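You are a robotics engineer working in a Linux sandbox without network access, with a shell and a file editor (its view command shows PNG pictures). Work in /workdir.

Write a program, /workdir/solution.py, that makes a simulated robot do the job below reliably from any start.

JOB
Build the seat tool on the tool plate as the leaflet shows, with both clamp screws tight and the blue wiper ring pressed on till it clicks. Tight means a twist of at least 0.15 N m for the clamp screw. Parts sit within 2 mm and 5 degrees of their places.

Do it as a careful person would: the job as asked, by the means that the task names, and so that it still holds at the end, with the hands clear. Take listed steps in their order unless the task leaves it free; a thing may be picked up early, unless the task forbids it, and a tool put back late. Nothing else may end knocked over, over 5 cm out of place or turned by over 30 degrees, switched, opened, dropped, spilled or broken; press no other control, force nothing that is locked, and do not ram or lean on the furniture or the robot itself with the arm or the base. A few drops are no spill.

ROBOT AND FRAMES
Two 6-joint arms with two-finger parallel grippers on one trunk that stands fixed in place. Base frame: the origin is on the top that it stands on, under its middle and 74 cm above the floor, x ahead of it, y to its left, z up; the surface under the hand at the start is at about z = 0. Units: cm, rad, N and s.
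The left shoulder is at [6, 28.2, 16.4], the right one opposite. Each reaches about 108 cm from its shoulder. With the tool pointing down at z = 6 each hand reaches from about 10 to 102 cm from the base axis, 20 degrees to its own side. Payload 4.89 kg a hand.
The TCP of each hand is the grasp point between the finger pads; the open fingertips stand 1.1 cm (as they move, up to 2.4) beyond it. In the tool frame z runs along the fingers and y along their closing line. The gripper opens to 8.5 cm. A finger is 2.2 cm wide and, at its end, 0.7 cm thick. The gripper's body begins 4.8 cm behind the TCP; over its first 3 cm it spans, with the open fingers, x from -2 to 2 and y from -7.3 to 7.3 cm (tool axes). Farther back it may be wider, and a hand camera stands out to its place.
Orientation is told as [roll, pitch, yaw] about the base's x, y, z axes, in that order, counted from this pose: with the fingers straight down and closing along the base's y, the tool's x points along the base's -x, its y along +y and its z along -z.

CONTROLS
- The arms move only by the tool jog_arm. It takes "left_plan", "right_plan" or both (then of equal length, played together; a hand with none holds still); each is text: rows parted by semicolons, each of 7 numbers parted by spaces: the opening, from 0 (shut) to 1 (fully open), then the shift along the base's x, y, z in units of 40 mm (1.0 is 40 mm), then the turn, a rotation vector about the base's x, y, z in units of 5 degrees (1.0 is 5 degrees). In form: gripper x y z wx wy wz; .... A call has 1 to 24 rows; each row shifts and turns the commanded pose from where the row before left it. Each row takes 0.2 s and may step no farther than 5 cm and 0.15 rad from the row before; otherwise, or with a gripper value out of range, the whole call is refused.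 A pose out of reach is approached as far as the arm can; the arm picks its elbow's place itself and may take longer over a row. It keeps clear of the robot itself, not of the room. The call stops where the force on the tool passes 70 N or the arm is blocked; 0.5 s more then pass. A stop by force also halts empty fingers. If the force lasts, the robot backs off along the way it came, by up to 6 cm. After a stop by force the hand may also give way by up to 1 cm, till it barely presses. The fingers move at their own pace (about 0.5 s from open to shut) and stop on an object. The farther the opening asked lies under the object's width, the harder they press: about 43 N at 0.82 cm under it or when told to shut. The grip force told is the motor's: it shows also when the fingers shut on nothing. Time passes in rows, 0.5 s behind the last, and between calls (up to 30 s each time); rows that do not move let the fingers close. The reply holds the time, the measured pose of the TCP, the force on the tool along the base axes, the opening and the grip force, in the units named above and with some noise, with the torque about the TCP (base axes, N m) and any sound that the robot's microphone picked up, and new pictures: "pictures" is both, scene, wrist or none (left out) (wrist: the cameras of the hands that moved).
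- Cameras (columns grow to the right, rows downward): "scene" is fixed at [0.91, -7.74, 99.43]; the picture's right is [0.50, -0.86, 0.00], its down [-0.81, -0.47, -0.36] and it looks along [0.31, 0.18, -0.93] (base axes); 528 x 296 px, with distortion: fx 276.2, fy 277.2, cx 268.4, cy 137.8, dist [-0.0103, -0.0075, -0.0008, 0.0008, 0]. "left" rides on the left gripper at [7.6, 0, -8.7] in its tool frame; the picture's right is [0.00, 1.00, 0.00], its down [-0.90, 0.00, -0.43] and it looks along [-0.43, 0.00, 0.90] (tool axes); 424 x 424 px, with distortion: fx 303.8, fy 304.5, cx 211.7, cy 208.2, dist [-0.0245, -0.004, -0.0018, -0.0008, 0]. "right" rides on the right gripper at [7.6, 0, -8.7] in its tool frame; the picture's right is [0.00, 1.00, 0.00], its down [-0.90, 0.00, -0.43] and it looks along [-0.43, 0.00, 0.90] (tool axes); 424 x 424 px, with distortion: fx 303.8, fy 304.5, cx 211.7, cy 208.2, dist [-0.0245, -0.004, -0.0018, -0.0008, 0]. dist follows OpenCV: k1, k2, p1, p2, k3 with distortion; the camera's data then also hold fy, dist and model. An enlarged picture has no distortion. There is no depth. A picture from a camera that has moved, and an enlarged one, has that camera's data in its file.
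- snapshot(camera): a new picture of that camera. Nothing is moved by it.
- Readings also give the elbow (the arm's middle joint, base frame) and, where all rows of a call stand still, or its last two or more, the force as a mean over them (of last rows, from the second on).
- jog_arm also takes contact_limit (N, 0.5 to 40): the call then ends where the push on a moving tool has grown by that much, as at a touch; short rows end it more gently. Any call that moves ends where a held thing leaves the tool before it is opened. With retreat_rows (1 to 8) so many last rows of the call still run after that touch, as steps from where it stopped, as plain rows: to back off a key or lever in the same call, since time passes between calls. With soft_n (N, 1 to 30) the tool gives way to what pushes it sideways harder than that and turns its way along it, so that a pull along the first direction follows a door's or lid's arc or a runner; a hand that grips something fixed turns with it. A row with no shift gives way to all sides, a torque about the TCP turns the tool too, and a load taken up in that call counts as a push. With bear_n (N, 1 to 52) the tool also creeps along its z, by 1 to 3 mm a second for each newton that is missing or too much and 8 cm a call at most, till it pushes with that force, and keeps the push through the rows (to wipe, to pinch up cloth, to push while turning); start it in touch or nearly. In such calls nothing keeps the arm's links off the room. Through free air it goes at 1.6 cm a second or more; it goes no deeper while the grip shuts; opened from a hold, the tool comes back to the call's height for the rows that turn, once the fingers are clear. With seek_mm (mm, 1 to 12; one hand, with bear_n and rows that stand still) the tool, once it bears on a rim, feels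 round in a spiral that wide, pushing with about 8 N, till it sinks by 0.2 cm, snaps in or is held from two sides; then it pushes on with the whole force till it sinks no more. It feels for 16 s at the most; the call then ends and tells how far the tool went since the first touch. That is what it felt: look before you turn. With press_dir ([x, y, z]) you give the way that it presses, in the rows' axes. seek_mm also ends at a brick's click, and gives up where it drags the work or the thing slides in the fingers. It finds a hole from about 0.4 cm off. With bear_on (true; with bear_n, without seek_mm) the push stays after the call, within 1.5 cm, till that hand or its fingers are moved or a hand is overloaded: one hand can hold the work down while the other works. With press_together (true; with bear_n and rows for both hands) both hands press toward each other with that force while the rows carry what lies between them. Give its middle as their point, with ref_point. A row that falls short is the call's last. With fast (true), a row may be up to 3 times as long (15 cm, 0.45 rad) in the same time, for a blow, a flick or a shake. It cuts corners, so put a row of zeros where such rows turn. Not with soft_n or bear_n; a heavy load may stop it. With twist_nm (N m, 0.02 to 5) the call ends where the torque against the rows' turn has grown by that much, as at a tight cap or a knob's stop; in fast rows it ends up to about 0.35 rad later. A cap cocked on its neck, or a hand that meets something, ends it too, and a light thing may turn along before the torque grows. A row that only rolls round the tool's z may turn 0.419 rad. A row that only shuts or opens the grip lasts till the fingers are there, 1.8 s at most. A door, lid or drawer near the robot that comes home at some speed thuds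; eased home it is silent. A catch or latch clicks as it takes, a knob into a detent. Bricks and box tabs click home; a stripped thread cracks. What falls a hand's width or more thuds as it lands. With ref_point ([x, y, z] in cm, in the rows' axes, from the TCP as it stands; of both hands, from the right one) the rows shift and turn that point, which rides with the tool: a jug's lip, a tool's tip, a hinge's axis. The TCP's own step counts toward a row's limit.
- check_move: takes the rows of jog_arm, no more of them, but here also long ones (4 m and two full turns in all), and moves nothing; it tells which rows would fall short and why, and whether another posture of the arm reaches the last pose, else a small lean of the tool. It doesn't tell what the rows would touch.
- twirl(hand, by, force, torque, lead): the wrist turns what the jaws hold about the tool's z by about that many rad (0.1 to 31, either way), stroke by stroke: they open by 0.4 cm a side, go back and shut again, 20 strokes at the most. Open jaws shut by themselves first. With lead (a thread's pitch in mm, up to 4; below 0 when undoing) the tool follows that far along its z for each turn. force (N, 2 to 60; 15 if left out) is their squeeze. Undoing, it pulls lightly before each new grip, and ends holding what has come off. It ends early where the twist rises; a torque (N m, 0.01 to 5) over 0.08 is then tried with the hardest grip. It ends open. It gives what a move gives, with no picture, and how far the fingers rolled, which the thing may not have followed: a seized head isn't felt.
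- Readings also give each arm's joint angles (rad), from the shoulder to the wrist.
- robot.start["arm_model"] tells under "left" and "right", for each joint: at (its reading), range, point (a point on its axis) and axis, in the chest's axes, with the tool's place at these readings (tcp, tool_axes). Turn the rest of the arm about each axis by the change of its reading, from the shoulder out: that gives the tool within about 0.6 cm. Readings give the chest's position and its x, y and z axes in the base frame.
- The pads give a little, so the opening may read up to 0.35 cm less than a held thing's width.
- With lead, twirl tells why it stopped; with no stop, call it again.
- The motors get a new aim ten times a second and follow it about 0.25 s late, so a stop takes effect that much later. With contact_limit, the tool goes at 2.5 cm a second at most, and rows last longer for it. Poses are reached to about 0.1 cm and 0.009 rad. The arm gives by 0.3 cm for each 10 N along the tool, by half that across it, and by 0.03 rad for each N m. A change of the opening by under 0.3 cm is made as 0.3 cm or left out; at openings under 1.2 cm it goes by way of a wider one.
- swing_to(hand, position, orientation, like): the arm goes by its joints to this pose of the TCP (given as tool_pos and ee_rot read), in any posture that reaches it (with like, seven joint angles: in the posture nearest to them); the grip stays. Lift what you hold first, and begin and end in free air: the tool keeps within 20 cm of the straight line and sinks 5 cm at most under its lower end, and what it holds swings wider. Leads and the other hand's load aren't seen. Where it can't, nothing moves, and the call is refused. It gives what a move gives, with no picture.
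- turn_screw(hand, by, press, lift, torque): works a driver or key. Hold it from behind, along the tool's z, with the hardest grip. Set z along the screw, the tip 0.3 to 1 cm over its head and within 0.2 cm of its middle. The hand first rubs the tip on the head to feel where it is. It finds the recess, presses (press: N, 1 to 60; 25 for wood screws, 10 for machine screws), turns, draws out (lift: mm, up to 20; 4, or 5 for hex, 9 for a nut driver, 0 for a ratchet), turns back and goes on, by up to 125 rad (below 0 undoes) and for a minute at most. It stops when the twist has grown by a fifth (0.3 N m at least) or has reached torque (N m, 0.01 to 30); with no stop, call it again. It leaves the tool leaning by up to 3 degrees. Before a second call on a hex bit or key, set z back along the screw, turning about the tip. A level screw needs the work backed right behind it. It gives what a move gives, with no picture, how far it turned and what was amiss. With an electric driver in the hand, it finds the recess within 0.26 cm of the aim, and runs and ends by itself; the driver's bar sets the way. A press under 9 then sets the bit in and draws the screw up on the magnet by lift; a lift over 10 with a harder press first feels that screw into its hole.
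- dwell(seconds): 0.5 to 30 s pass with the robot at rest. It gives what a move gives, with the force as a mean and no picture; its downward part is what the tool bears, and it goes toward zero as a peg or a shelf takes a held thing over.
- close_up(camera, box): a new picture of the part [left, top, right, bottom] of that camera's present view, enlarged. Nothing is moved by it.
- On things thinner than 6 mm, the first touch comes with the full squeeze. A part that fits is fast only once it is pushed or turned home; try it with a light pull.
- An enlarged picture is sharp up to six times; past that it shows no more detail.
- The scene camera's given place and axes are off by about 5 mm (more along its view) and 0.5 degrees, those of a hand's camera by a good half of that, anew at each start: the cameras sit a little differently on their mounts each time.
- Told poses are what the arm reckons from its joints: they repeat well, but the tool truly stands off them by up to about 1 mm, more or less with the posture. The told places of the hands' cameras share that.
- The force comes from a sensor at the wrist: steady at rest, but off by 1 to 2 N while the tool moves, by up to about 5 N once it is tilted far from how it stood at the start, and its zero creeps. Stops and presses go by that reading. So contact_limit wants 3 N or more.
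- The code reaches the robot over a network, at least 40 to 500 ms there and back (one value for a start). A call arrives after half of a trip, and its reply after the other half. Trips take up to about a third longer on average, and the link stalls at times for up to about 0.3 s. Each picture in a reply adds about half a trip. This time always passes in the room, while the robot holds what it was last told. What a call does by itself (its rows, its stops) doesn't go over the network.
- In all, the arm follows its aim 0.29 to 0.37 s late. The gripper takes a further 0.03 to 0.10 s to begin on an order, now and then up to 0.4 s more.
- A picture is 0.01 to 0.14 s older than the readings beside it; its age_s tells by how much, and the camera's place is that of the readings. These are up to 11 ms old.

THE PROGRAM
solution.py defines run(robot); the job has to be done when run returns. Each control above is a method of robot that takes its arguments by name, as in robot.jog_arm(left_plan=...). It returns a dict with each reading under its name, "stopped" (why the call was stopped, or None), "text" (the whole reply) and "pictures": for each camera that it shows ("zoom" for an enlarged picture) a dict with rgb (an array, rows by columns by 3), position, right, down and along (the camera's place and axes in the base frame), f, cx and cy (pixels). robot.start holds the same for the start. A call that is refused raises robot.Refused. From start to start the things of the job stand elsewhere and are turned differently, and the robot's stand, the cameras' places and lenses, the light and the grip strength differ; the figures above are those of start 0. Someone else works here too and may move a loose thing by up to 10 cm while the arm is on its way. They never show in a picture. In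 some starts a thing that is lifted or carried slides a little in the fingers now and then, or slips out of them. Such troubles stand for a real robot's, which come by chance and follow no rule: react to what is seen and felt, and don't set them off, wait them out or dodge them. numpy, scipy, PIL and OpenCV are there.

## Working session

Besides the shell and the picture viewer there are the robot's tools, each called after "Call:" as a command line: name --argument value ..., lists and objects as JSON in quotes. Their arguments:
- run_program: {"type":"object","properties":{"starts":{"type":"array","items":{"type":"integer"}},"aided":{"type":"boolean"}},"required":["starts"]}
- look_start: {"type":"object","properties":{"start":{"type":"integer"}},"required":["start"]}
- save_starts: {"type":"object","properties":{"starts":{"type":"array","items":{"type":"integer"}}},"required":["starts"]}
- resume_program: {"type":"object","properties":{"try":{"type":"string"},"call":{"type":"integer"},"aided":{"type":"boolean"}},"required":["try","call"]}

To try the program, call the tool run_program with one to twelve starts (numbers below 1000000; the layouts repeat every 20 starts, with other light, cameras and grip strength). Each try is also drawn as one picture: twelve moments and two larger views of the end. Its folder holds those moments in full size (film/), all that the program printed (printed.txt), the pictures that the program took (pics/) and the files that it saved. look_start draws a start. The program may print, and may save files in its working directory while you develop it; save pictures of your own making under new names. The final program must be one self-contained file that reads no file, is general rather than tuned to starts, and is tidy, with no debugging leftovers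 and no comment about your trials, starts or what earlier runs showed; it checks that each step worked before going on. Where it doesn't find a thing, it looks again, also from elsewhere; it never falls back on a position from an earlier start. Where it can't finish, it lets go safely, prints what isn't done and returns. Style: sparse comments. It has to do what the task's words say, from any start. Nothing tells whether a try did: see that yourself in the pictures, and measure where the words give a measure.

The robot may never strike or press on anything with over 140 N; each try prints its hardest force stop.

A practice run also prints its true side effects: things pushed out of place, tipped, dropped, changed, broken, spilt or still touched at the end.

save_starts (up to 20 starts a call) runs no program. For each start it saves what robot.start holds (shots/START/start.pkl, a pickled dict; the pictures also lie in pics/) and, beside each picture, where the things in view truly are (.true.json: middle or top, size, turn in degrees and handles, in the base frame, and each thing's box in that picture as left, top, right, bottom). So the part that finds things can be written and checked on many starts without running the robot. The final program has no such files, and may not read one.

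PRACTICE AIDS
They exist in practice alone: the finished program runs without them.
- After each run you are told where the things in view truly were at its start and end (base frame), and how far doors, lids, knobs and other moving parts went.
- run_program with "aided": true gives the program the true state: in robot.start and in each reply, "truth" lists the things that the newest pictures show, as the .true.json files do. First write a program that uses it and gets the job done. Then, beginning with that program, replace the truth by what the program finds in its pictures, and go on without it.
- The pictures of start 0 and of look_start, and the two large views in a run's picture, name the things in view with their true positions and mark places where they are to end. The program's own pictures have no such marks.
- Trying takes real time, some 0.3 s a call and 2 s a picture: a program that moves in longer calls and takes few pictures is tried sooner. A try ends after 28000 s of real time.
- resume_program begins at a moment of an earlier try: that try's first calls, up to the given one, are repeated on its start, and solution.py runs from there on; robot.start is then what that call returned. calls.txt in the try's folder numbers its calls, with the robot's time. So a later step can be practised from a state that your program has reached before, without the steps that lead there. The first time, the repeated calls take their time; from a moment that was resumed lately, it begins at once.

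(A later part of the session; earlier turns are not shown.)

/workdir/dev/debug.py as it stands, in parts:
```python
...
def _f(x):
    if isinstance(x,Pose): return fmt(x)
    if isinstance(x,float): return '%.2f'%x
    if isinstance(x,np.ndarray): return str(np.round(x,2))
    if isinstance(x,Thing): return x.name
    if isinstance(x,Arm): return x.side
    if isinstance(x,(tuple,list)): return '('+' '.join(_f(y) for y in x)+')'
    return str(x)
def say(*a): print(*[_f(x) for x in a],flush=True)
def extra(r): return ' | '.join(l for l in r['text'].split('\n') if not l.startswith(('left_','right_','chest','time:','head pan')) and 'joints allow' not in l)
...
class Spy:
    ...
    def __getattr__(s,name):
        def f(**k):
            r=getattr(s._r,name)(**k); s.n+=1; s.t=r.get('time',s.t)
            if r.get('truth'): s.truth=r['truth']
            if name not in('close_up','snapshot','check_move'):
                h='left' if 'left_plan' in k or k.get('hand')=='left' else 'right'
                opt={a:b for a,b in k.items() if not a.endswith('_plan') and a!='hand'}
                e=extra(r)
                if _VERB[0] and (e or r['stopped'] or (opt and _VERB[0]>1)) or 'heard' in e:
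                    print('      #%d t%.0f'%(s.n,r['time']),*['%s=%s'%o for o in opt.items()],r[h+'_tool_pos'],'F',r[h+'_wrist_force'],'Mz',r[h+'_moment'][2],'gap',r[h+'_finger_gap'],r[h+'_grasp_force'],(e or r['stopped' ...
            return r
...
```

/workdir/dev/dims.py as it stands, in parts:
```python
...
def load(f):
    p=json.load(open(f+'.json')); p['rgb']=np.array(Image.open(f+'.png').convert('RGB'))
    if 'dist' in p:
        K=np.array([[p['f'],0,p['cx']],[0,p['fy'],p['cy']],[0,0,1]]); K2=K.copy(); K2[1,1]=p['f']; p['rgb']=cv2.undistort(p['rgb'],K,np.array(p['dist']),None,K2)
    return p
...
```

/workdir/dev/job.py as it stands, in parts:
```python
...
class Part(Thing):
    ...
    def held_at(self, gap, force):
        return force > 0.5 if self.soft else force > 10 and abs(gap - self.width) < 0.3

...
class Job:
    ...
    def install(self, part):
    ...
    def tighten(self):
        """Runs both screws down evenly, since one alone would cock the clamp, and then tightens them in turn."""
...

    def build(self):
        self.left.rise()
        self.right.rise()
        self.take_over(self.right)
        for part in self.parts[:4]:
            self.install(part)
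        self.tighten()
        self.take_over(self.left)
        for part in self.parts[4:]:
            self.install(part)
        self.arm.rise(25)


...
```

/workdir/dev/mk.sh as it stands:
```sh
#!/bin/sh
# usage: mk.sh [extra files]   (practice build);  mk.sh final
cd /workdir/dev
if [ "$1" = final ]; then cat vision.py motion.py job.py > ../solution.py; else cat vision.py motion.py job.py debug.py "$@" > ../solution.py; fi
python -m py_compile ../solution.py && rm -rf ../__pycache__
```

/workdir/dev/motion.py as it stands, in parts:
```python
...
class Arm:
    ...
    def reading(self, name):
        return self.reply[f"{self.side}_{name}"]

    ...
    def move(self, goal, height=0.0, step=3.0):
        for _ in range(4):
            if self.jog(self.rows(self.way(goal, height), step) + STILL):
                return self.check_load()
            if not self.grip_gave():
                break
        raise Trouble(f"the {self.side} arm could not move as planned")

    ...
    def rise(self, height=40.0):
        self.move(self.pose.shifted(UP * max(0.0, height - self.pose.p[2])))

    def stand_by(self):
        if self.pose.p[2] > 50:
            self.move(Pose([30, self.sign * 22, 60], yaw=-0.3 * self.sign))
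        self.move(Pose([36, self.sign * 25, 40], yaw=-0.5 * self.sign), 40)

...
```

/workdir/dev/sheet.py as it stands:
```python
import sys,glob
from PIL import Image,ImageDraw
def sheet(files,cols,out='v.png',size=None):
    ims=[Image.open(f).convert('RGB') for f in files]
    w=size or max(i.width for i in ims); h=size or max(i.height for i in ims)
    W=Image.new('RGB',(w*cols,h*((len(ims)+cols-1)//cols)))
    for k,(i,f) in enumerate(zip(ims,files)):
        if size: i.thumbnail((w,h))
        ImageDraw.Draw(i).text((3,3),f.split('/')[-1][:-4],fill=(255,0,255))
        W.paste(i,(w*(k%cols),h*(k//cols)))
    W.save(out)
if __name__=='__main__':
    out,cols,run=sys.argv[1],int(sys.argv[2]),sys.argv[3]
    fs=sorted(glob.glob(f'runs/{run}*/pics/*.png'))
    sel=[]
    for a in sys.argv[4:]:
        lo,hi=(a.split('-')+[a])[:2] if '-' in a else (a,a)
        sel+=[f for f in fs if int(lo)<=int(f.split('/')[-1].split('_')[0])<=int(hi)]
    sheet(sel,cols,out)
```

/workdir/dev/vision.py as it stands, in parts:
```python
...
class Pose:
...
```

```bash
cd /workdir; python dev/sheet.py v.png 4 003 4-14
```

```text
(no output)
```

View /workdir/v.png

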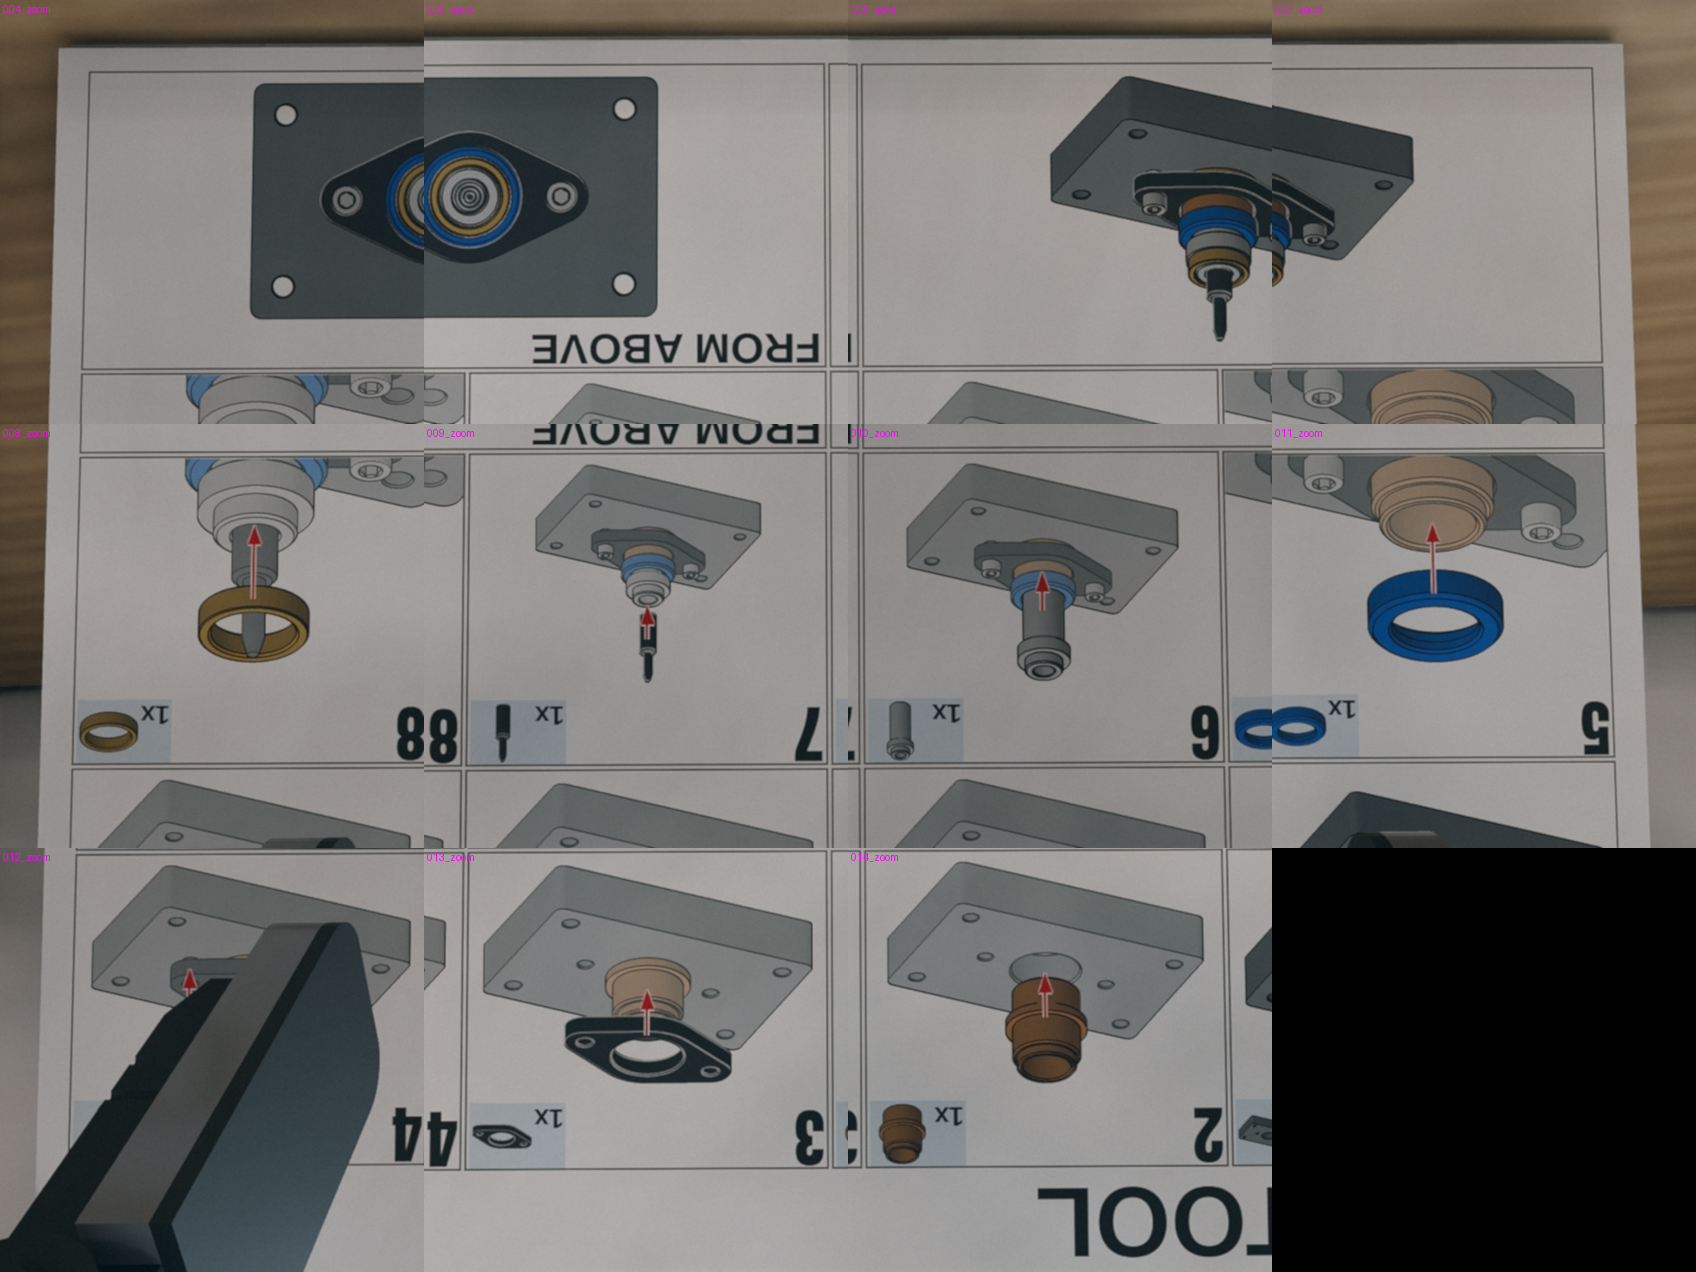

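```bash
cd /workdir; python dev/sheet.py v.png 3 003 16 19-23
```

```text
(no output)
```

View /workdir/v.png

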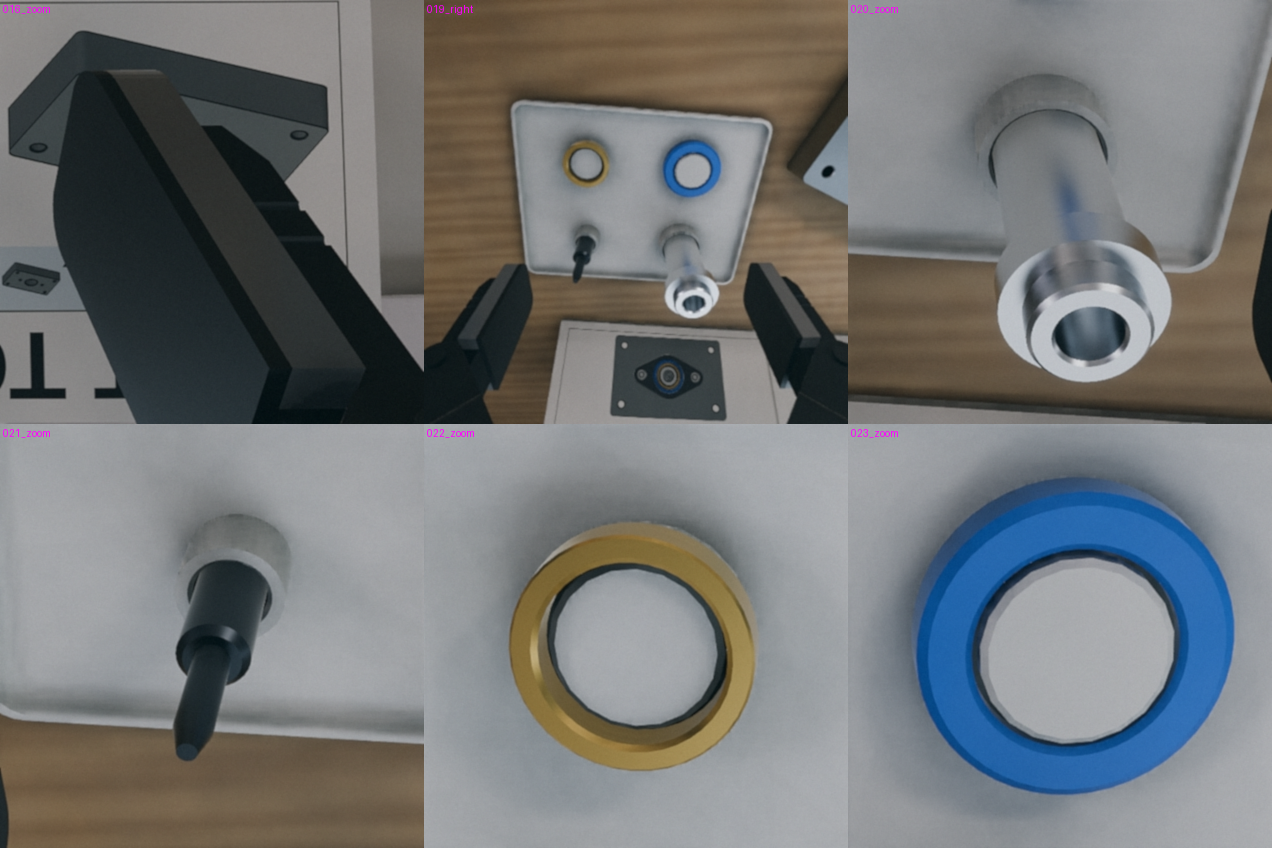

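```bash
cd /workdir; python dev/sheet.py v.png 4 002 1-8
```

```text
(no output)
```

View /workdir/v.png

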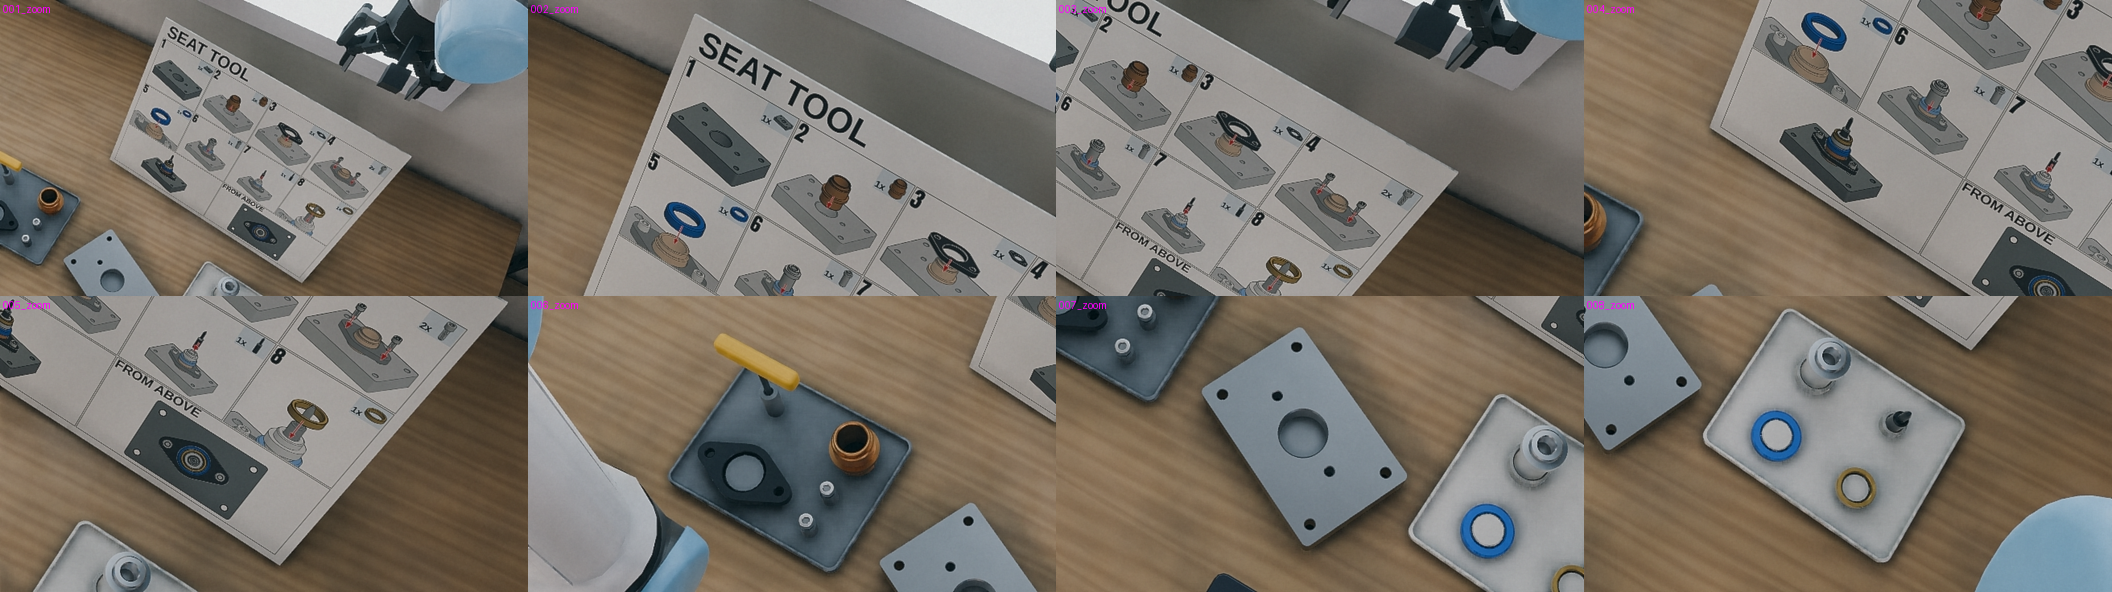

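```bash
cd /workdir/dev; python - <<'E'
d=open('debug.py').read()
d=d.replace("def say(*a): print(*[_f(x) for x in a],flush=True)",
"""_LOG=open('log.txt','w')
def say(*a):
    print(*[_f(x) for x in a],file=_LOG,flush=True)
    if str(a[0]).startswith(('  !!','END','>>')): print(*[_f(x) for x in a],flush=True)
_SEEN={}
def note_truth(n,truth):
    for t in truth:
        c=np.array(t['centre']); old=_SEEN.setdefault(t['name'],[])
        if not any(np.linalg.norm(c-o)<.35 and abs(t.get('tilt',0)-ot)<6 for o,ot in old[-2 if 'screw' in t['name'] else -1:]):
            say('        T#%d'%n,t['name'],c,'turn',t.get('turn_deg',t.get('turn')),'tilt',t.get('tilt')); old.append((c,t.get('tilt',0)))""")
d=d.replace("if r.get('truth'): s.truth=r['truth']","if r.get('truth'): s.truth=r['truth']; note_truth(s.n,s.truth)")
d=d.replace("'THUD' if 'thud' in e else '',flush=True)","'THUD' if 'thud' in e else '',file=_LOG,flush=True)")
open('debug.py','w').write(d)
j=open('job.py').read()
j=j.replace('''        for part in self.parts[:4]:
            self.install(part)
''','''        for part in self.parts[:4]:
            self.persist(self.install, part)
''').replace('''        for part in self.parts[4:]:
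            self.install(part)
''','''        for part in self.parts[4:]:
            self.persist(self.install, part)
''').replace('''    def build(self):
''','''    def persist(self, step, *what):
        for tries_left in (2, 1, 0):
            try:
                return step(*what)
            except Trouble:
                if not tries_left or self.arm.load and self.arm.load.held_at(self.arm.gap, self.arm.reading("grasp_force")):
                    raise
                self.arm.load = None
                self.arm.rise(15)

    def build(self):
''').replace("        self.tighten()\n","        self.persist(self.tighten)\n")
open('job.py','w').write(j)
m=open('motion.py').read()
m=m.replace("self.move(Pose([36, self.sign * 25, 40], yaw=-0.5 * self.sign), 40)","self.rise(22)\n        self.move(Pose([36, self.sign * 25, 40], yaw=-0.5 * self.sign))")
open('motion.py','w').write(m)
E
python -c "
import json;print(json.load(open('/workdir/shots/1/pics/000_scene.true.json')))" | cut -c1-900; ./mk.sh
```

```text
{'time_s': 0.0, 'things': [{'name': 'tool plate', 'centre': [17.5, 8.2, 1.4], 'size': [16.0, 10.4, 2.8], 'yaw': 169.0, 'tilt': 0, 'foot_top_z': [0.0, 2.8], 'box': [255, 156, 299, 206]}, {'name': 'bronze guide bush', 'centre': [28.3, 22.9, 3.0], 'size': [4.8, 4.8, 5.0], 'yaw': -87.0, 'tilt': 0, 'foot_top_z': [0.5, 5.5], 'box': [246, 137, 258, 151]}, {'name': 'oval clamp', 'centre': [20.9, 30.4, 1.8], 'size': [10.1, 5.7, 1.0], 'yaw': -87.0, 'tilt': 0, 'foot_top_z': [1.3, 2.3], 'box': [224, 148, 240, 161]}, {'name': 'seat mandrel', 'centre': [27.8, -10.5, 4.4], 'size': [3.6, 3.6, 7.8], 'yaw': -78.0, 'tilt': 0, 'foot_top_z': [0.5, 8.3], 'box': [328, 162, 340, 176]}, {'name': 'pilot pin', 'centre': [29.5, -18.3, 3.6], 'size': [1.4, 1.4, 6.2], 'yaw': -78.0, 'tilt': 0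, 'foot_top_z': [0.5, 6.7], 'box': [350, 169, 357, 177]}, {'name': 'brass setting ring', 'centre': [22.9, -19.7, 1.6], 'size': [3
```

```bash
cd /workdir/dev; sed -i "s/t.get('turn_deg',t.get('turn'))/t.get('yaw')/" debug.py; ./mk.sh
```

```text
(no output)
```

Call:
run_program --starts '[2,3,4,5,6,7,8,10,12,13,14,16]' --aided true

```text
start 2: the program ran to its end; ended at 375 s after 250 calls; force stops 0; side effects: guide bush is still touched; picture: runs/025_start2/film.png
truly, at the start (base frame, cm): tool plate middle [29.6, -3.7, 1.4], turned -10.0 degrees; bronze guide bush middle [33.5, 10.9, 3.0], turned -88.0 degrees; oval clamp middle [26.3, 18.7, 1.8], turned -88.0 degrees; seat mandrel middle [33.3, -21.9, 4.4], turned -90.0 degrees; pilot pin middle [33.3, -29.9, 3.6], turned -90.0 degrees; brass setting ring middle [26.5, -29.9, 1.6], turned -90.0 degrees; clamp screw middle [28.7, 10.8, 2.0], turned -88.0 degrees; clamp screw middle [25.1, 10.7, 2.0], turned -88.0 degrees; blue wiper ring middle [26.5, -21.9, 1.0], turned -90.0 degrees; seat tool leaflet middle [58.6, -4.1, 13.3], turned -78.0 degrees; yellow hex key middle [33.6, 20.5, 6.2], turned -88.0 degrees; bush tray middle [29.8, 16.0, 2.4], turned -88.0 degrees
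truly, at the end (base frame, cm): tool plate middle [29.6, -3.8, 1.4], turned -10.0 degrees; bronze guide bush middle [29.6, -3.7, 3.3], turned -50.0 degrees; oval clamp middle [29.6, -3.8, 3.8], turned 169.0 degrees; seat mandrel middle [33.3, -21.9, 4.4], turned -90.0 degrees; pilot pin middle [33.3, -29.9, 3.6], turned -90.0 degrees; brass setting ring middle [26.5, -29.9, 1.6], turned -90.0 degrees; clamp screw middle [33.4, -4.4, 3.6], turned -28.0 degrees; clamp screw middle [25.7, -3.1, 3.6], turned 134.0 degrees; blue wiper ring middle [26.5, -21.9, 1.0], turned -90.0 degrees; bush tray middle [29.8, 16.0, 2.4], turned -88.0 degrees; mandrel tray middle [29.9, -25.9, 1.0], turned -90.0 degrees; seat tool leaflet middle [58.6, -4.1, 13.3], turned -78.0 degrees
  !! #212 reach_screw the fingers do not go round a screw's head
  !! #231 reach_screw the fingers do not go round a screw's head
  !! #250 reach_screw the fingers do not go round a screw's head
Not done: the fingers do not go round a screw's head
END #250 t375 cpu 19

start 3: the program ran to its end; ended at 598 s after 375 calls; force stops 0; side effects: none; picture: runs/025_start3/film.png
truly, at the start (base frame, cm): tool plate middle [22.2, 3.0, 1.4], turned -31.0 degrees; bronze guide bush middle [28.3, 25.3, 3.0], turned -88.0 degrees; oval clamp middle [21.1, 33.1, 1.8], turned -88.0 degrees; seat mandrel middle [28.3, -13.3, 4.4], turned -82.0 degrees; pilot pin middle [29.4, -21.3, 3.6], turned -82.0 degrees; brass setting ring middle [22.7, -22.2, 1.6], turned -82.0 degrees; blue wiper ring middle [21.6, -14.2, 1.0], turned -82.0 degrees; yellow hex key middle [28.4, 35.0, 6.2], turned -88.0 degrees; seat tool leaflet middle [51.6, 15.5, 13.3], turned -92.0 degrees; bush tray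 middle [24.5, 30.4, 2.4], turned -88.0 degrees; mandrel tray middle [25.5, -17.8, 1.0], turned -82.0 degrees
truly, at the end (base frame, cm): tool plate middle [22.3, 2.9, 1.4], turned -31.0 degrees; bronze guide bush middle [22.3, 2.9, 3.3], turned -59.0 degrees; oval clamp middle [22.3, 2.9, 3.8], turned -33.0 degrees; seat mandrel middle [22.3, 2.9, 4.5], turned -83.0 degrees; pilot pin middle [22.3, 2.9, 9.5], turned -84.0 degrees; brass setting ring middle [22.3, 2.9, 8.0], turned -83.0 degrees; clamp screw middle [25.6, 0.9, 3.6], turned 22.0 degrees; clamp screw middle [19.0, 4.9, 3.6], turned -66.0 degrees; blue wiper ring middle [22.3, 2.9, 5.7], turned -141.0 degrees; mandrel tray middle [25.5, -17.7, 1.0], turned -83.0 degrees; seat tool leaflet middle [51.6, 15.5, 13.3], turned -92.0 degrees; yellow hex key middle [28.5, 34.9, 6.2], turned -86.0 degrees; bush tray middle [24.5, 30.4, 2.4], turned -88.0 degrees
END #375 t598 cpu 33

start 4: the program ran to its end; ended at 549 s after 419 calls; force stops 0; side effects: none; picture: runs/025_start4/film.png
truly, at the start (base frame, cm): tool plate middle [25.4, -8.4, 1.4], turned -169.0 degrees; bronze guide bush middle [28.6, 10.8, 3.0], turned -90.0 degrees; oval clamp middle [21.6, 18.8, 1.8], turned -90.0 degrees; seat mandrel middle [29.2, -23.8, 4.4], turned -93.0 degrees; pilot pin middle [28.8, -31.8, 3.6], turned -93.0 degrees; brass setting ring middle [22.0, -31.4, 1.6], turned -93.0 degrees; clamp screw middle [23.8, 10.8, 2.0], turned -90.0 degrees; clamp screw middle [20.2, 10.8, 2.0], turned -90.0 degrees; blue wiper ring middle [22.4, -23.5, 1.0], turned -93.0 degrees; seat tool leaflet middle [51.9, -0.2, 13.3], turned -95.0 degrees; yellow hex key middle [29.0, 20.4, 6.2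], turned -90.0 degrees; bush tray middle [25.0, 16.0, 2.4], turned -90.0 degrees
truly, at the end (base frame, cm): tool plate middle [25.4, -8.5, 1.4], turned -169.0 degrees; bronze guide bush middle [25.4, -8.4, 3.3], turned -51.0 degrees; oval clamp middle [25.3, -8.5, 3.8], turned -170.0 degrees; seat mandrel middle [25.4, -8.5, 4.5], turned -95.0 degrees; pilot pin middle [25.4, -8.4, 9.5], turned -94.0 degrees; brass setting ring middle [25.4, -8.4, 8.0], turned -94.0 degrees; clamp screw middle [29.2, -7.7, 3.6], turned -113.0 degrees; clamp screw middle [21.5, -9.2, 3.6], turned 176.0 degrees; blue wiper ring middle [25.4, -8.4, 5.7], turned -161.0 degrees; mandrel tray middle [25.6, -27.6, 1.0], turned -93.0 degrees; seat tool leaflet middle [51.9, -0.2, 13.3], turned -95.0 degrees; yellow hex key middle [29.0, 20.4, 6.2], turned -86.0 degrees; bush tray middle [25.0, 16.0, 2.4], turned -90.0 degrees
  !! #211 reach_screw the fingers do not go round a screw's head
END #419 t549 cpu 35

start 5: the program ran to its end; ended at 566 s after 395 calls; force stops 0; side effects: none; picture: runs/025_start5/film.png
truly, at the start (base frame, cm): tool plate middle [31.4, 1.1, 1.4], turned 88.0 degrees; bronze guide bush middle [33.6, 15.8, 3.0], turned -90.0 degrees; oval clamp middle [26.6, 23.8, 1.8], turned -90.0 degrees; seat mandrel middle [34.3, -19.7, 4.4], turned -111.0 degrees; pilot pin middle [31.3, -27.1, 3.6], turned -111.0 degrees; brass setting ring middle [25.0, -24.6, 1.6], turned -111.0 degrees; clamp screw middle [28.8, 15.8, 2.0], turned -90.0 degrees; clamp screw middle [25.2, 15.8, 2.0], turned -90.0 degrees; blue wiper ring middle [27.9, -17.2, 1.0], turned -111.0 degrees; seat tool leaflet middle [58.0, -10.6, 13.3], turned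 -88.0 degrees; yellow hex key middle [34.0, 25.4, 6.2], turned -90.0 degrees; mandrel tray middle [29.6, -22.1, 1.0], turned -111.0 degrees; bush tray middle [30.0, 21.0, 2.4], turned -90.0 degrees
truly, at the end (base frame, cm): tool plate middle [31.4, 1.1, 1.4], turned 89.0 degrees; bronze guide bush middle [31.4, 1.1, 3.3], turned -51.0 degrees; oval clamp middle [31.4, 1.0, 3.8], turned -93.0 degrees; seat mandrel middle [31.4, 1.1, 4.5], turned -113.0 degrees; pilot pin middle [31.4, 1.1, 9.5], turned -113.0 degrees; brass setting ring middle [31.4, 1.1, 8.0], turned -113.0 degrees; clamp screw middle [31.5, 5.0, 3.6], turned -26.0 degrees; clamp screw middle [31.3, -2.8, 3.6], turned -125.0 degrees; blue wiper ring middle [31.4, 1.1, 5.7], turned -137.0 degrees; yellow hex key middle [34.1, 25.4, 6.2], turned -88.0 degrees; bush tray middle [30.0, 21.0, 2.4], turned -90.0 degrees; seat tool leaflet middle [58.0, -10.6, 13.3], turned -88.0 degrees; mandrel tray middle [29.7, -22.1, 1.0], turned -112.0 degrees
END #395 t566 cpu 34

start 6: the program ran to its end; ended at 838 s after 452 calls; force stops 0; side effects: none; picture: runs/025_start6/film.png
truly, at the start (base frame, cm): tool plate middle [27.2, 3.1, 1.4], turned -34.0 degrees; bronze guide bush middle [33.1, 25.1, 3.0], turned -83.0 degrees; oval clamp middle [25.2, 32.1, 1.8], turned -83.0 degrees; seat mandrel middle [33.7, -13.9, 4.4], turned -90.0 degrees; pilot pin middle [33.8, -21.9, 3.6], turned -90.0 degrees; brass setting ring middle [27.0, -22.0, 1.6], turned -90.0 degrees; clamp screw middle [28.4, 24.5, 2.0], turned -83.0 degrees; clamp screw middle [24.8, 24.0, 2.0], turned -83.0 degrees; blue wiper ring middle [26.9, -14.0, 1.0], turned -90.0 degrees; seat tool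 leaflet middle [54.0, 6.5, 13.3], turned -100.0 degrees; yellow hex key middle [32.3, 34.6, 6.2], turned -83.0 degrees; mandrel tray middle [30.3, -18.0, 1.0], turned -90.0 degrees; bush tray middle [28.9, 29.8, 2.4], turned -83.0 degrees
truly, at the end (base frame, cm): tool plate middle [27.1, 3.0, 1.4], turned -34.0 degrees; bronze guide bush middle [27.1, 3.0, 3.3], turned -55.0 degrees; oval clamp middle [27.1, 3.0, 3.8], turned -35.0 degrees; seat mandrel middle [27.1, 3.0, 4.5], turned -91.0 degrees; pilot pin middle [27.1, 3.0, 9.5], turned -91.0 degrees; brass setting ring middle [27.1, 3.0, 8.0], turned -100.0 degrees; clamp screw middle [30.4, 0.8, 3.6], turned 35.0 degrees; clamp screw middle [23.9, 5.2, 3.6], turned -79.0 degrees; blue wiper ring middle [27.1, 3.0, 5.7], turned -156.0 degrees; seat tool leaflet middle [54.0, 6.5, 13.3], turned -100.0 degrees; mandrel tray middle [30.3, -18.0, 1.0], turned -90.0 degrees; yellow hex key middle [32.3, 34.6, 6.2], turned -72.0 degrees; bush tray middle [28.9, 29.8, 2.4], turned -83.0 degrees
  !! #91 check_plate the oval clamp is not in the fingers
  !! #111 check_plate the oval clamp is not in the fingers
END #452 t838 cpu 37

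start 7: the program ran to its end; ended at 621 s after 452 calls; force stops 0; side effects: none; picture: runs/025_start7/film.png
truly, at the start (base frame, cm): tool plate middle [31.7, -9.2, 1.4], turned -11.0 degrees; bronze guide bush middle [33.6, 5.8, 3.0], turned -90.0 degrees; oval clamp middle [26.6, 13.8, 1.8], turned -90.0 degrees; seat mandrel middle [32.7, -26.4, 4.4], turned -84.0 degrees; pilot pin middle [33.5, -34.4, 3.6], turned -84.0 degrees; clamp screw middle [28.8, 5.8, 2.0], turned -90.0 degrees; clamp screw middle [25.2, 5.8, 2.0], turned -90.0 degrees; blue wiper ring middle [26.0, -27.1, 1.0], turned -84.0 degrees; yellow hex key middle [34.0, 15.4, 6.2], turned -90.0 degrees; seat tool leaflet middle [57.8, -13.8, 13.3], turned -89.0 degrees; bush tray middle [30.0, 11.0, 2.4], turned -90.0 degrees; mandrel tray middle [29.7, -30.7, 1.0], turned -84.0 degrees
truly, at the end (base frame, cm): tool plate middle [31.6, -9.3, 1.4], turned -11.0 degrees; bronze guide bush middle [31.6, -9.3, 3.3], turned -54.0 degrees; oval clamp middle [31.6, -9.3, 3.8], turned 168.0 degrees; seat mandrel middle [31.7, -9.3, 4.5], turned -85.0 degrees; pilot pin middle [31.7, -9.3, 9.5], turned -86.0 degrees; brass setting ring middle [31.7, -9.2, 8.0], turned -82.0 degrees; clamp screw middle [35.5, -10.0, 3.6], turned -111.0 degrees; clamp screw middle [27.8, -8.5, 3.6], turned 110.0 degrees; blue wiper ring middle [31.6, -9.3, 5.7], turned -143.0 degrees; yellow hex key middle [34.0, 15.4, 6.2], turned -87.0 degrees; seat tool leaflet middle [57.8, -13.8, 13.3], turned -89.0 degrees; mandrel tray middle [29.7, -30.8, 1.0], turned -85.0 degrees; bush tray middle [30.0, 11.0, 2.4], turned -90.0 degrees
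  !! #225 reach_screw the fingers do not go round a screw's head
  !! #244 reach_screw the fingers do not go round a screw's head
END #452 t621 cpu 35

start 8: the program ran to its end; ended at 739 s after 424 calls; force stops 0; side effects: none; picture: runs/025_start8/film.png
truly, at the start (base frame, cm): tool plate middle [28.1, -7.0, 1.4], turned -121.0 degrees; bronze guide bush middle [32.5, 9.1, 3.0], turned -91.0 degrees; oval clamp middle [25.6, 17.2, 1.8], turned -91.0 degrees; seat mandrel middle [34.7, -23.9, 4.4], turned -89.0 degrees; pilot pin middle [34.9, -31.9, 3.6], turned -89.0 degrees; brass setting ring middle [28.1, -32.1, 1.6], turned -89.0 degrees; blue wiper ring middle [27.9, -24.1, 1.0], turned -89.0 degrees; seat tool leaflet middle [56.1, 2.9, 13.3], turned -78.0 degrees; yellow hex key middle [33.0, 18.7, 6.2], turned -91.0 degrees; bush tray middle [28.9, 14.4, 2.4], turned -91.0 degrees; mandrel tray middle [31.4, -28.0, 1.0], turned -89.0 degrees
truly, at the end (base frame, cm): tool plate middle [28.1, -7.1, 1.4], turned -121.0 degrees; oval clamp middle [28.2, -7.1, 3.8], turned -120.0 degrees; seat mandrel middle [28.1, -7.1, 4.5], turned -90.0 degrees; pilot pin middle [28.1, -7.1, 9.5], turned -90.0 degrees; brass setting ring middle [28.1, -7.1, 8.0], turned -90.0 degrees; clamp screw middle [26.1, -10.4, 3.6], turned -157.0 degrees; blue wiper ring middle [28.1, -7.1, 5.7], turned -122.0 degrees; yellow hex key middle [33.1, 18.8, 6.2], turned -87.0 degrees; mandrel tray middle [31.4, -28.0, 1.0], turned -89.0 degrees; bush tray middle [28.9, 14.4, 2.4], turned -91.0 degrees; seat tool leaflet middle [56.1, 2.9, 13.3], turned -78.0 degrees
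  !! #209 reach_screw the fingers do not go round a screw's head
END #424 t739 cpu 35

start 10: the program ran to its end; ended at 390 s after 239 calls; force stops 0; side effects: guide bush is still touched; picture: runs/025_start10/film.png
truly, at the start (base frame, cm): tool plate middle [26.2, 0.1, 1.4], turned 44.0 degrees; bronze guide bush middle [28.1, 16.3, 3.0], turned -88.0 degrees; oval clamp middle [20.8, 24.0, 1.8], turned -88.0 degrees; seat mandrel middle [30.2, -17.0, 4.4], turned -93.0 degrees; pilot pin middle [29.8, -25.0, 3.6], turned -93.0 degrees; brass setting ring middle [23.0, -24.6, 1.6], turned -93.0 degrees; blue wiper ring middle [23.4, -16.6, 1.0], turned -93.0 degrees; seat tool leaflet middle [48.7, -8.8, 13.3], turned -85.0 degrees; yellow hex key middle [28.2, 25.9, 6.2], turned -88.0 degrees; bush tray middle [24.3, 21.4, 2.4], turned -88.0 degrees; mandrel tray middle [26.6, -20.8, 1.0], turned -93.0 degrees
truly, at the end (base frame, cm): tool plate middle [26.2, 0.1, 1.4], turned 44.0 degrees; bronze guide bush middle [26.2, 0.1, 3.3], turned -48.0 degrees; oval clamp middle [26.2, 0.1, 3.8], turned -136.0 degrees; brass setting ring middle [23.0, -24.6, 1.6], turned -93.0 degrees; clamp screw middle [29.0, 2.8, 3.6], turned -56.0 degrees; clamp screw middle [23.4, -2.6, 3.6], turned -62.0 degrees; blue wiper ring middle [23.4, -16.6, 1.0], turned -93.0 degrees; mandrel tray middle [26.6, -20.8, 1.0], turned -93.0 degrees; seat tool leaflet middle [48.7, -8.8, 13.3], turned -85.0 degrees; bush tray middle [24.3, 21.4, 2.4], turned -88.0 degrees; yellow hex key middle [28.3, 25.9, 6.2], turned -84.0 degrees
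  !! #205 reach_screw the fingers do not go round a screw's head
  !! #220 reach_screw the fingers do not go round a screw's head
  !! #239 reach_screw the fingers do not go round a screw's head
Not done: the fingers do not go round a screw's head
END #239 t390 cpu 18

start 12: the program ran to its end; ended at 441 s after 280 calls; force stops 0; side effects: guide bush is still touched; picture: runs/025_start12/film.png
truly, at the start (base frame, cm): tool plate middle [27.8, -6.1, 1.4], turned 77.0 degrees; bronze guide bush middle [33.5, 11.5, 3.0], turned -86.0 degrees; oval clamp middle [25.9, 18.9, 1.8], turned -86.0 degrees; seat mandrel middle [34.1, -22.3, 4.4], turned -90.0 degrees; pilot pin middle [34.1, -30.3, 3.6], turned -90.0 degrees; brass setting ring middle [27.3, -30.2, 1.6], turned -90.0 degrees; blue wiper ring middle [27.3, -22.2, 1.0], turned -90.0 degrees; seat tool leaflet middle [54.2, -3.1, 13.3], turned -80.0 degrees; yellow hex key middle [33.2, 21.1, 6.2], turned -86.0 degrees; bush tray middle [29.5, 16.4, 2.4], turned -86.0 degrees
truly, at the end (base frame, cm): tool plate middle [27.8, -6.1, 1.4], turned 77.0 degrees; bronze guide bush middle [27.8, -6.1, 3.3], turned -47.0 degrees; oval clamp middle [27.8, -6.1, 3.8], turned -104.0 degrees; seat mandrel middle [34.1, -22.3, 4.4], turned -90.0 degrees; clamp screw middle [28.7, -2.3, 3.6], turned -82.0 degrees; clamp screw middle [27.0, -9.9, 3.6], turned -113.0 degrees; blue wiper ring middle [27.3, -22.2, 1.0], turned -90.0 degrees; mandrel tray middle [30.7, -26.2, 1.0], turned -90.0 degrees; seat tool leaflet middle [54.2, -3.1, 13.3], turned -80.0 degrees; bush tray middle [29.5, 16.4, 2.4], turned -86.0 degrees; yellow hex key middle [33.3, 21.1, 6.2], turned -81.0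 degrees
  !! #225 reach_screw the fingers do not go round a screw's head
  !! #251 reach_screw the fingers do not go round a screw's head
  !! #280 reach_screw the fingers do not go round a screw's head
Not done: the fingers do not go round a screw's head
END #280 t441 cpu 19

start 13: the program ran to its end; ended at 764 s after 420 calls; force stops 0; side effects: none; picture: runs/025_start13/film.png
truly, at the start (base frame, cm): tool plate middle [31.2, -4.0, 1.4], turned 164.0 degrees; bronze guide bush middle [33.4, 14.8, 3.0], turned -104.0 degrees; oval clamp middle [28.5, 24.3, 1.8], turned -104.0 degrees; seat mandrel middle [33.4, -19.0, 4.4], turned -90.0 degrees; pilot pin middle [33.4, -27.0, 3.6], turned -90.0 degrees; brass setting ring middle [26.6, -27.0, 1.6], turned -90.0 degrees; blue wiper ring middle [26.6, -19.0, 1.0], turned -90.0 degrees; seat tool leaflet middle [58.8, 6.8, 13.3], turned -99.0 degrees; yellow hex key middle [36.0, 24.1, 6.2], turned -104.0 degrees; bush tray middle [31.1, 20.7, 2.4], turned -104.0 degrees; mandrel tray middle [30.0, -23.0, 1.0], turned -90.0 degrees
truly, at the end (base frame, cm): tool plate middle [31.2, -4.0, 1.4], turned 164.0 degrees; oval clamp middle [31.2, -4.0, 3.8], turned 162.0 degrees; seat mandrel middle [31.2, -4.0, 4.5], turned -91.0 degrees; pilot pin middle [31.2, -4.0, 9.5], turned -92.0 degrees; brass setting ring middle [31.3, -4.0, 8.0], turned -91.0 degrees; clamp screw middle [34.9, -5.1, 3.6], turned 94.0 degrees; clamp screw middle [27.4, -2.9, 3.6], turned 117.0 degrees; blue wiper ring middle [31.2, -4.0, 5.7], turned -146.0 degrees; mandrel tray middle [30.0, -23.0, 1.0], turned -90.0 degrees; yellow hex key middle [36.0, 24.1, 6.2], turned -98.0 degrees; seat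 tool leaflet middle [58.8, 6.8, 13.3], turned -99.0 degrees; bush tray middle [31.1, 20.7, 2.4], turned -104.0 degrees
END #420 t763 cpu 33

start 14: the program ran to its end; ended at 465 s after 255 calls; force stops 0; side effects: guide bush is still touched; picture: runs/025_start14/film.png
truly, at the start (base frame, cm): tool plate middle [33.9, -10.5, 1.4], turned 177.0 degrees; bronze guide bush middle [33.6, 5.8, 3.0], turned -90.0 degrees; oval clamp middle [26.6, 13.8, 1.8], turned -90.0 degrees; seat mandrel middle [33.4, -26.5, 4.4], turned -80.0 degrees; pilot pin middle [34.7, -34.3, 3.6], turned -80.0 degrees; brass setting ring middle [28.0, -35.5, 1.6], turned -80.0 degrees; blue wiper ring middle [26.7, -27.6, 1.0], turned -80.0 degrees; seat tool leaflet middle [56.7, -4.2, 13.3], turned -92.0 degrees; yellow hex key middle [34.0, 15.4, 6.2], turned -90.0 degrees; mandrel tray middle [30.7, -31.0, 1.0], turned -80.0 degrees; bush tray middle [30.0, 11.0, 2.4], turned -90.0 degrees
truly, at the end (base frame, cm): tool plate middle [33.8, -10.5, 1.4], turned 177.0 degrees; bronze guide bush middle [33.8, -10.5, 3.3], turned -50.0 degrees; oval clamp middle [33.8, -10.5, 3.8], turned 176.0 degrees; brass setting ring middle [28.0, -35.5, 1.6], turned -80.0 degrees; clamp screw middle [37.7, -10.7, 3.6], turned -164.0 degrees; clamp screw middle [29.9, -10.3, 3.6], turned -121.0 degrees; blue wiper ring middle [26.7, -27.6, 1.0], turned -80.0 degrees; mandrel tray middle [30.7, -31.0, 1.0], turned -80.0 degrees; bush tray middle [30.0, 11.0, 2.4], turned -90.0 degrees; yellow hex key middle [34.1, 15.4, 6.2], turned -88.0 degrees; seat tool leaflet middle [56.7, -4.2, 13.3], turned -92.0 degrees
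  !! #217 reach_screw the fingers do not go round a screw's head
  !! #236 reach_screw the fingers do not go round a screw's head
  !! #255 reach_screw the fingers do not go round a screw's head
Not done: the fingers do not go round a screw's head
END #255 t464 cpu 18

start 16: the program ran to its end; ended at 809 s after 432 calls; force stops 0; side effects: none; picture: runs/025_start16/film.png
truly, at the start (base frame, cm): tool plate middle [27.6, 4.5, 1.4], turned -49.0 degrees; bronze guide bush middle [28.2, 23.2, 3.0], turned -109.0 degrees; oval clamp middle [24.2, 33.0, 1.8], turned -109.0 degrees; seat mandrel middle [29.0, -12.6, 4.4], turned -93.0 degrees; pilot pin middle [28.5, -20.6, 3.6], turned -93.0 degrees; brass setting ring middle [21.8, -20.2, 1.6], turned -93.0 degrees; blue wiper ring middle [22.2, -12.2, 1.0], turned -93.0 degrees; yellow hex key middle [31.7, 32.1, 6.2], turned -109.0 degrees; seat tool leaflet middle [51.5, 10.3, 13.3], turned -86.0 degrees; bush tray middle [26.5, 29.2, 2.4], turned -109.0 degrees; mandrel tray middle [25.4, -16.4, 1.0], turned -93.0 degrees
truly, at the end (base frame, cm): tool plate middle [27.6, 4.4, 1.4], turned -49.0 degrees; oval clamp middle [27.6, 4.4, 3.8], turned -51.0 degrees; seat mandrel middle [27.6, 4.4, 4.5], turned -95.0 degrees; pilot pin middle [27.6, 4.4, 9.5], turned -94.0 degrees; brass setting ring middle [27.6, 4.4, 8.0], turned -95.0 degrees; clamp screw middle [30.1, 1.4, 3.6], turned -97.0 degrees; clamp screw middle [25.0, 7.3, 3.6], turned -130.0 degrees; blue wiper ring middle [27.6, 4.4, 5.7], turned -141.0 degrees; seat tool leaflet middle [51.5, 10.3, 13.3], turned -86.0 degrees; mandrel tray middle [25.4, -16.4, 1.0], turned -93.0 degrees; yellow hex key middle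 [31.8, 32.0, 6.2], turned -102.0 degrees; bush tray middle [26.5, 29.2, 2.4], turned -109.0 degrees
END #432 t809 cpu 34
```

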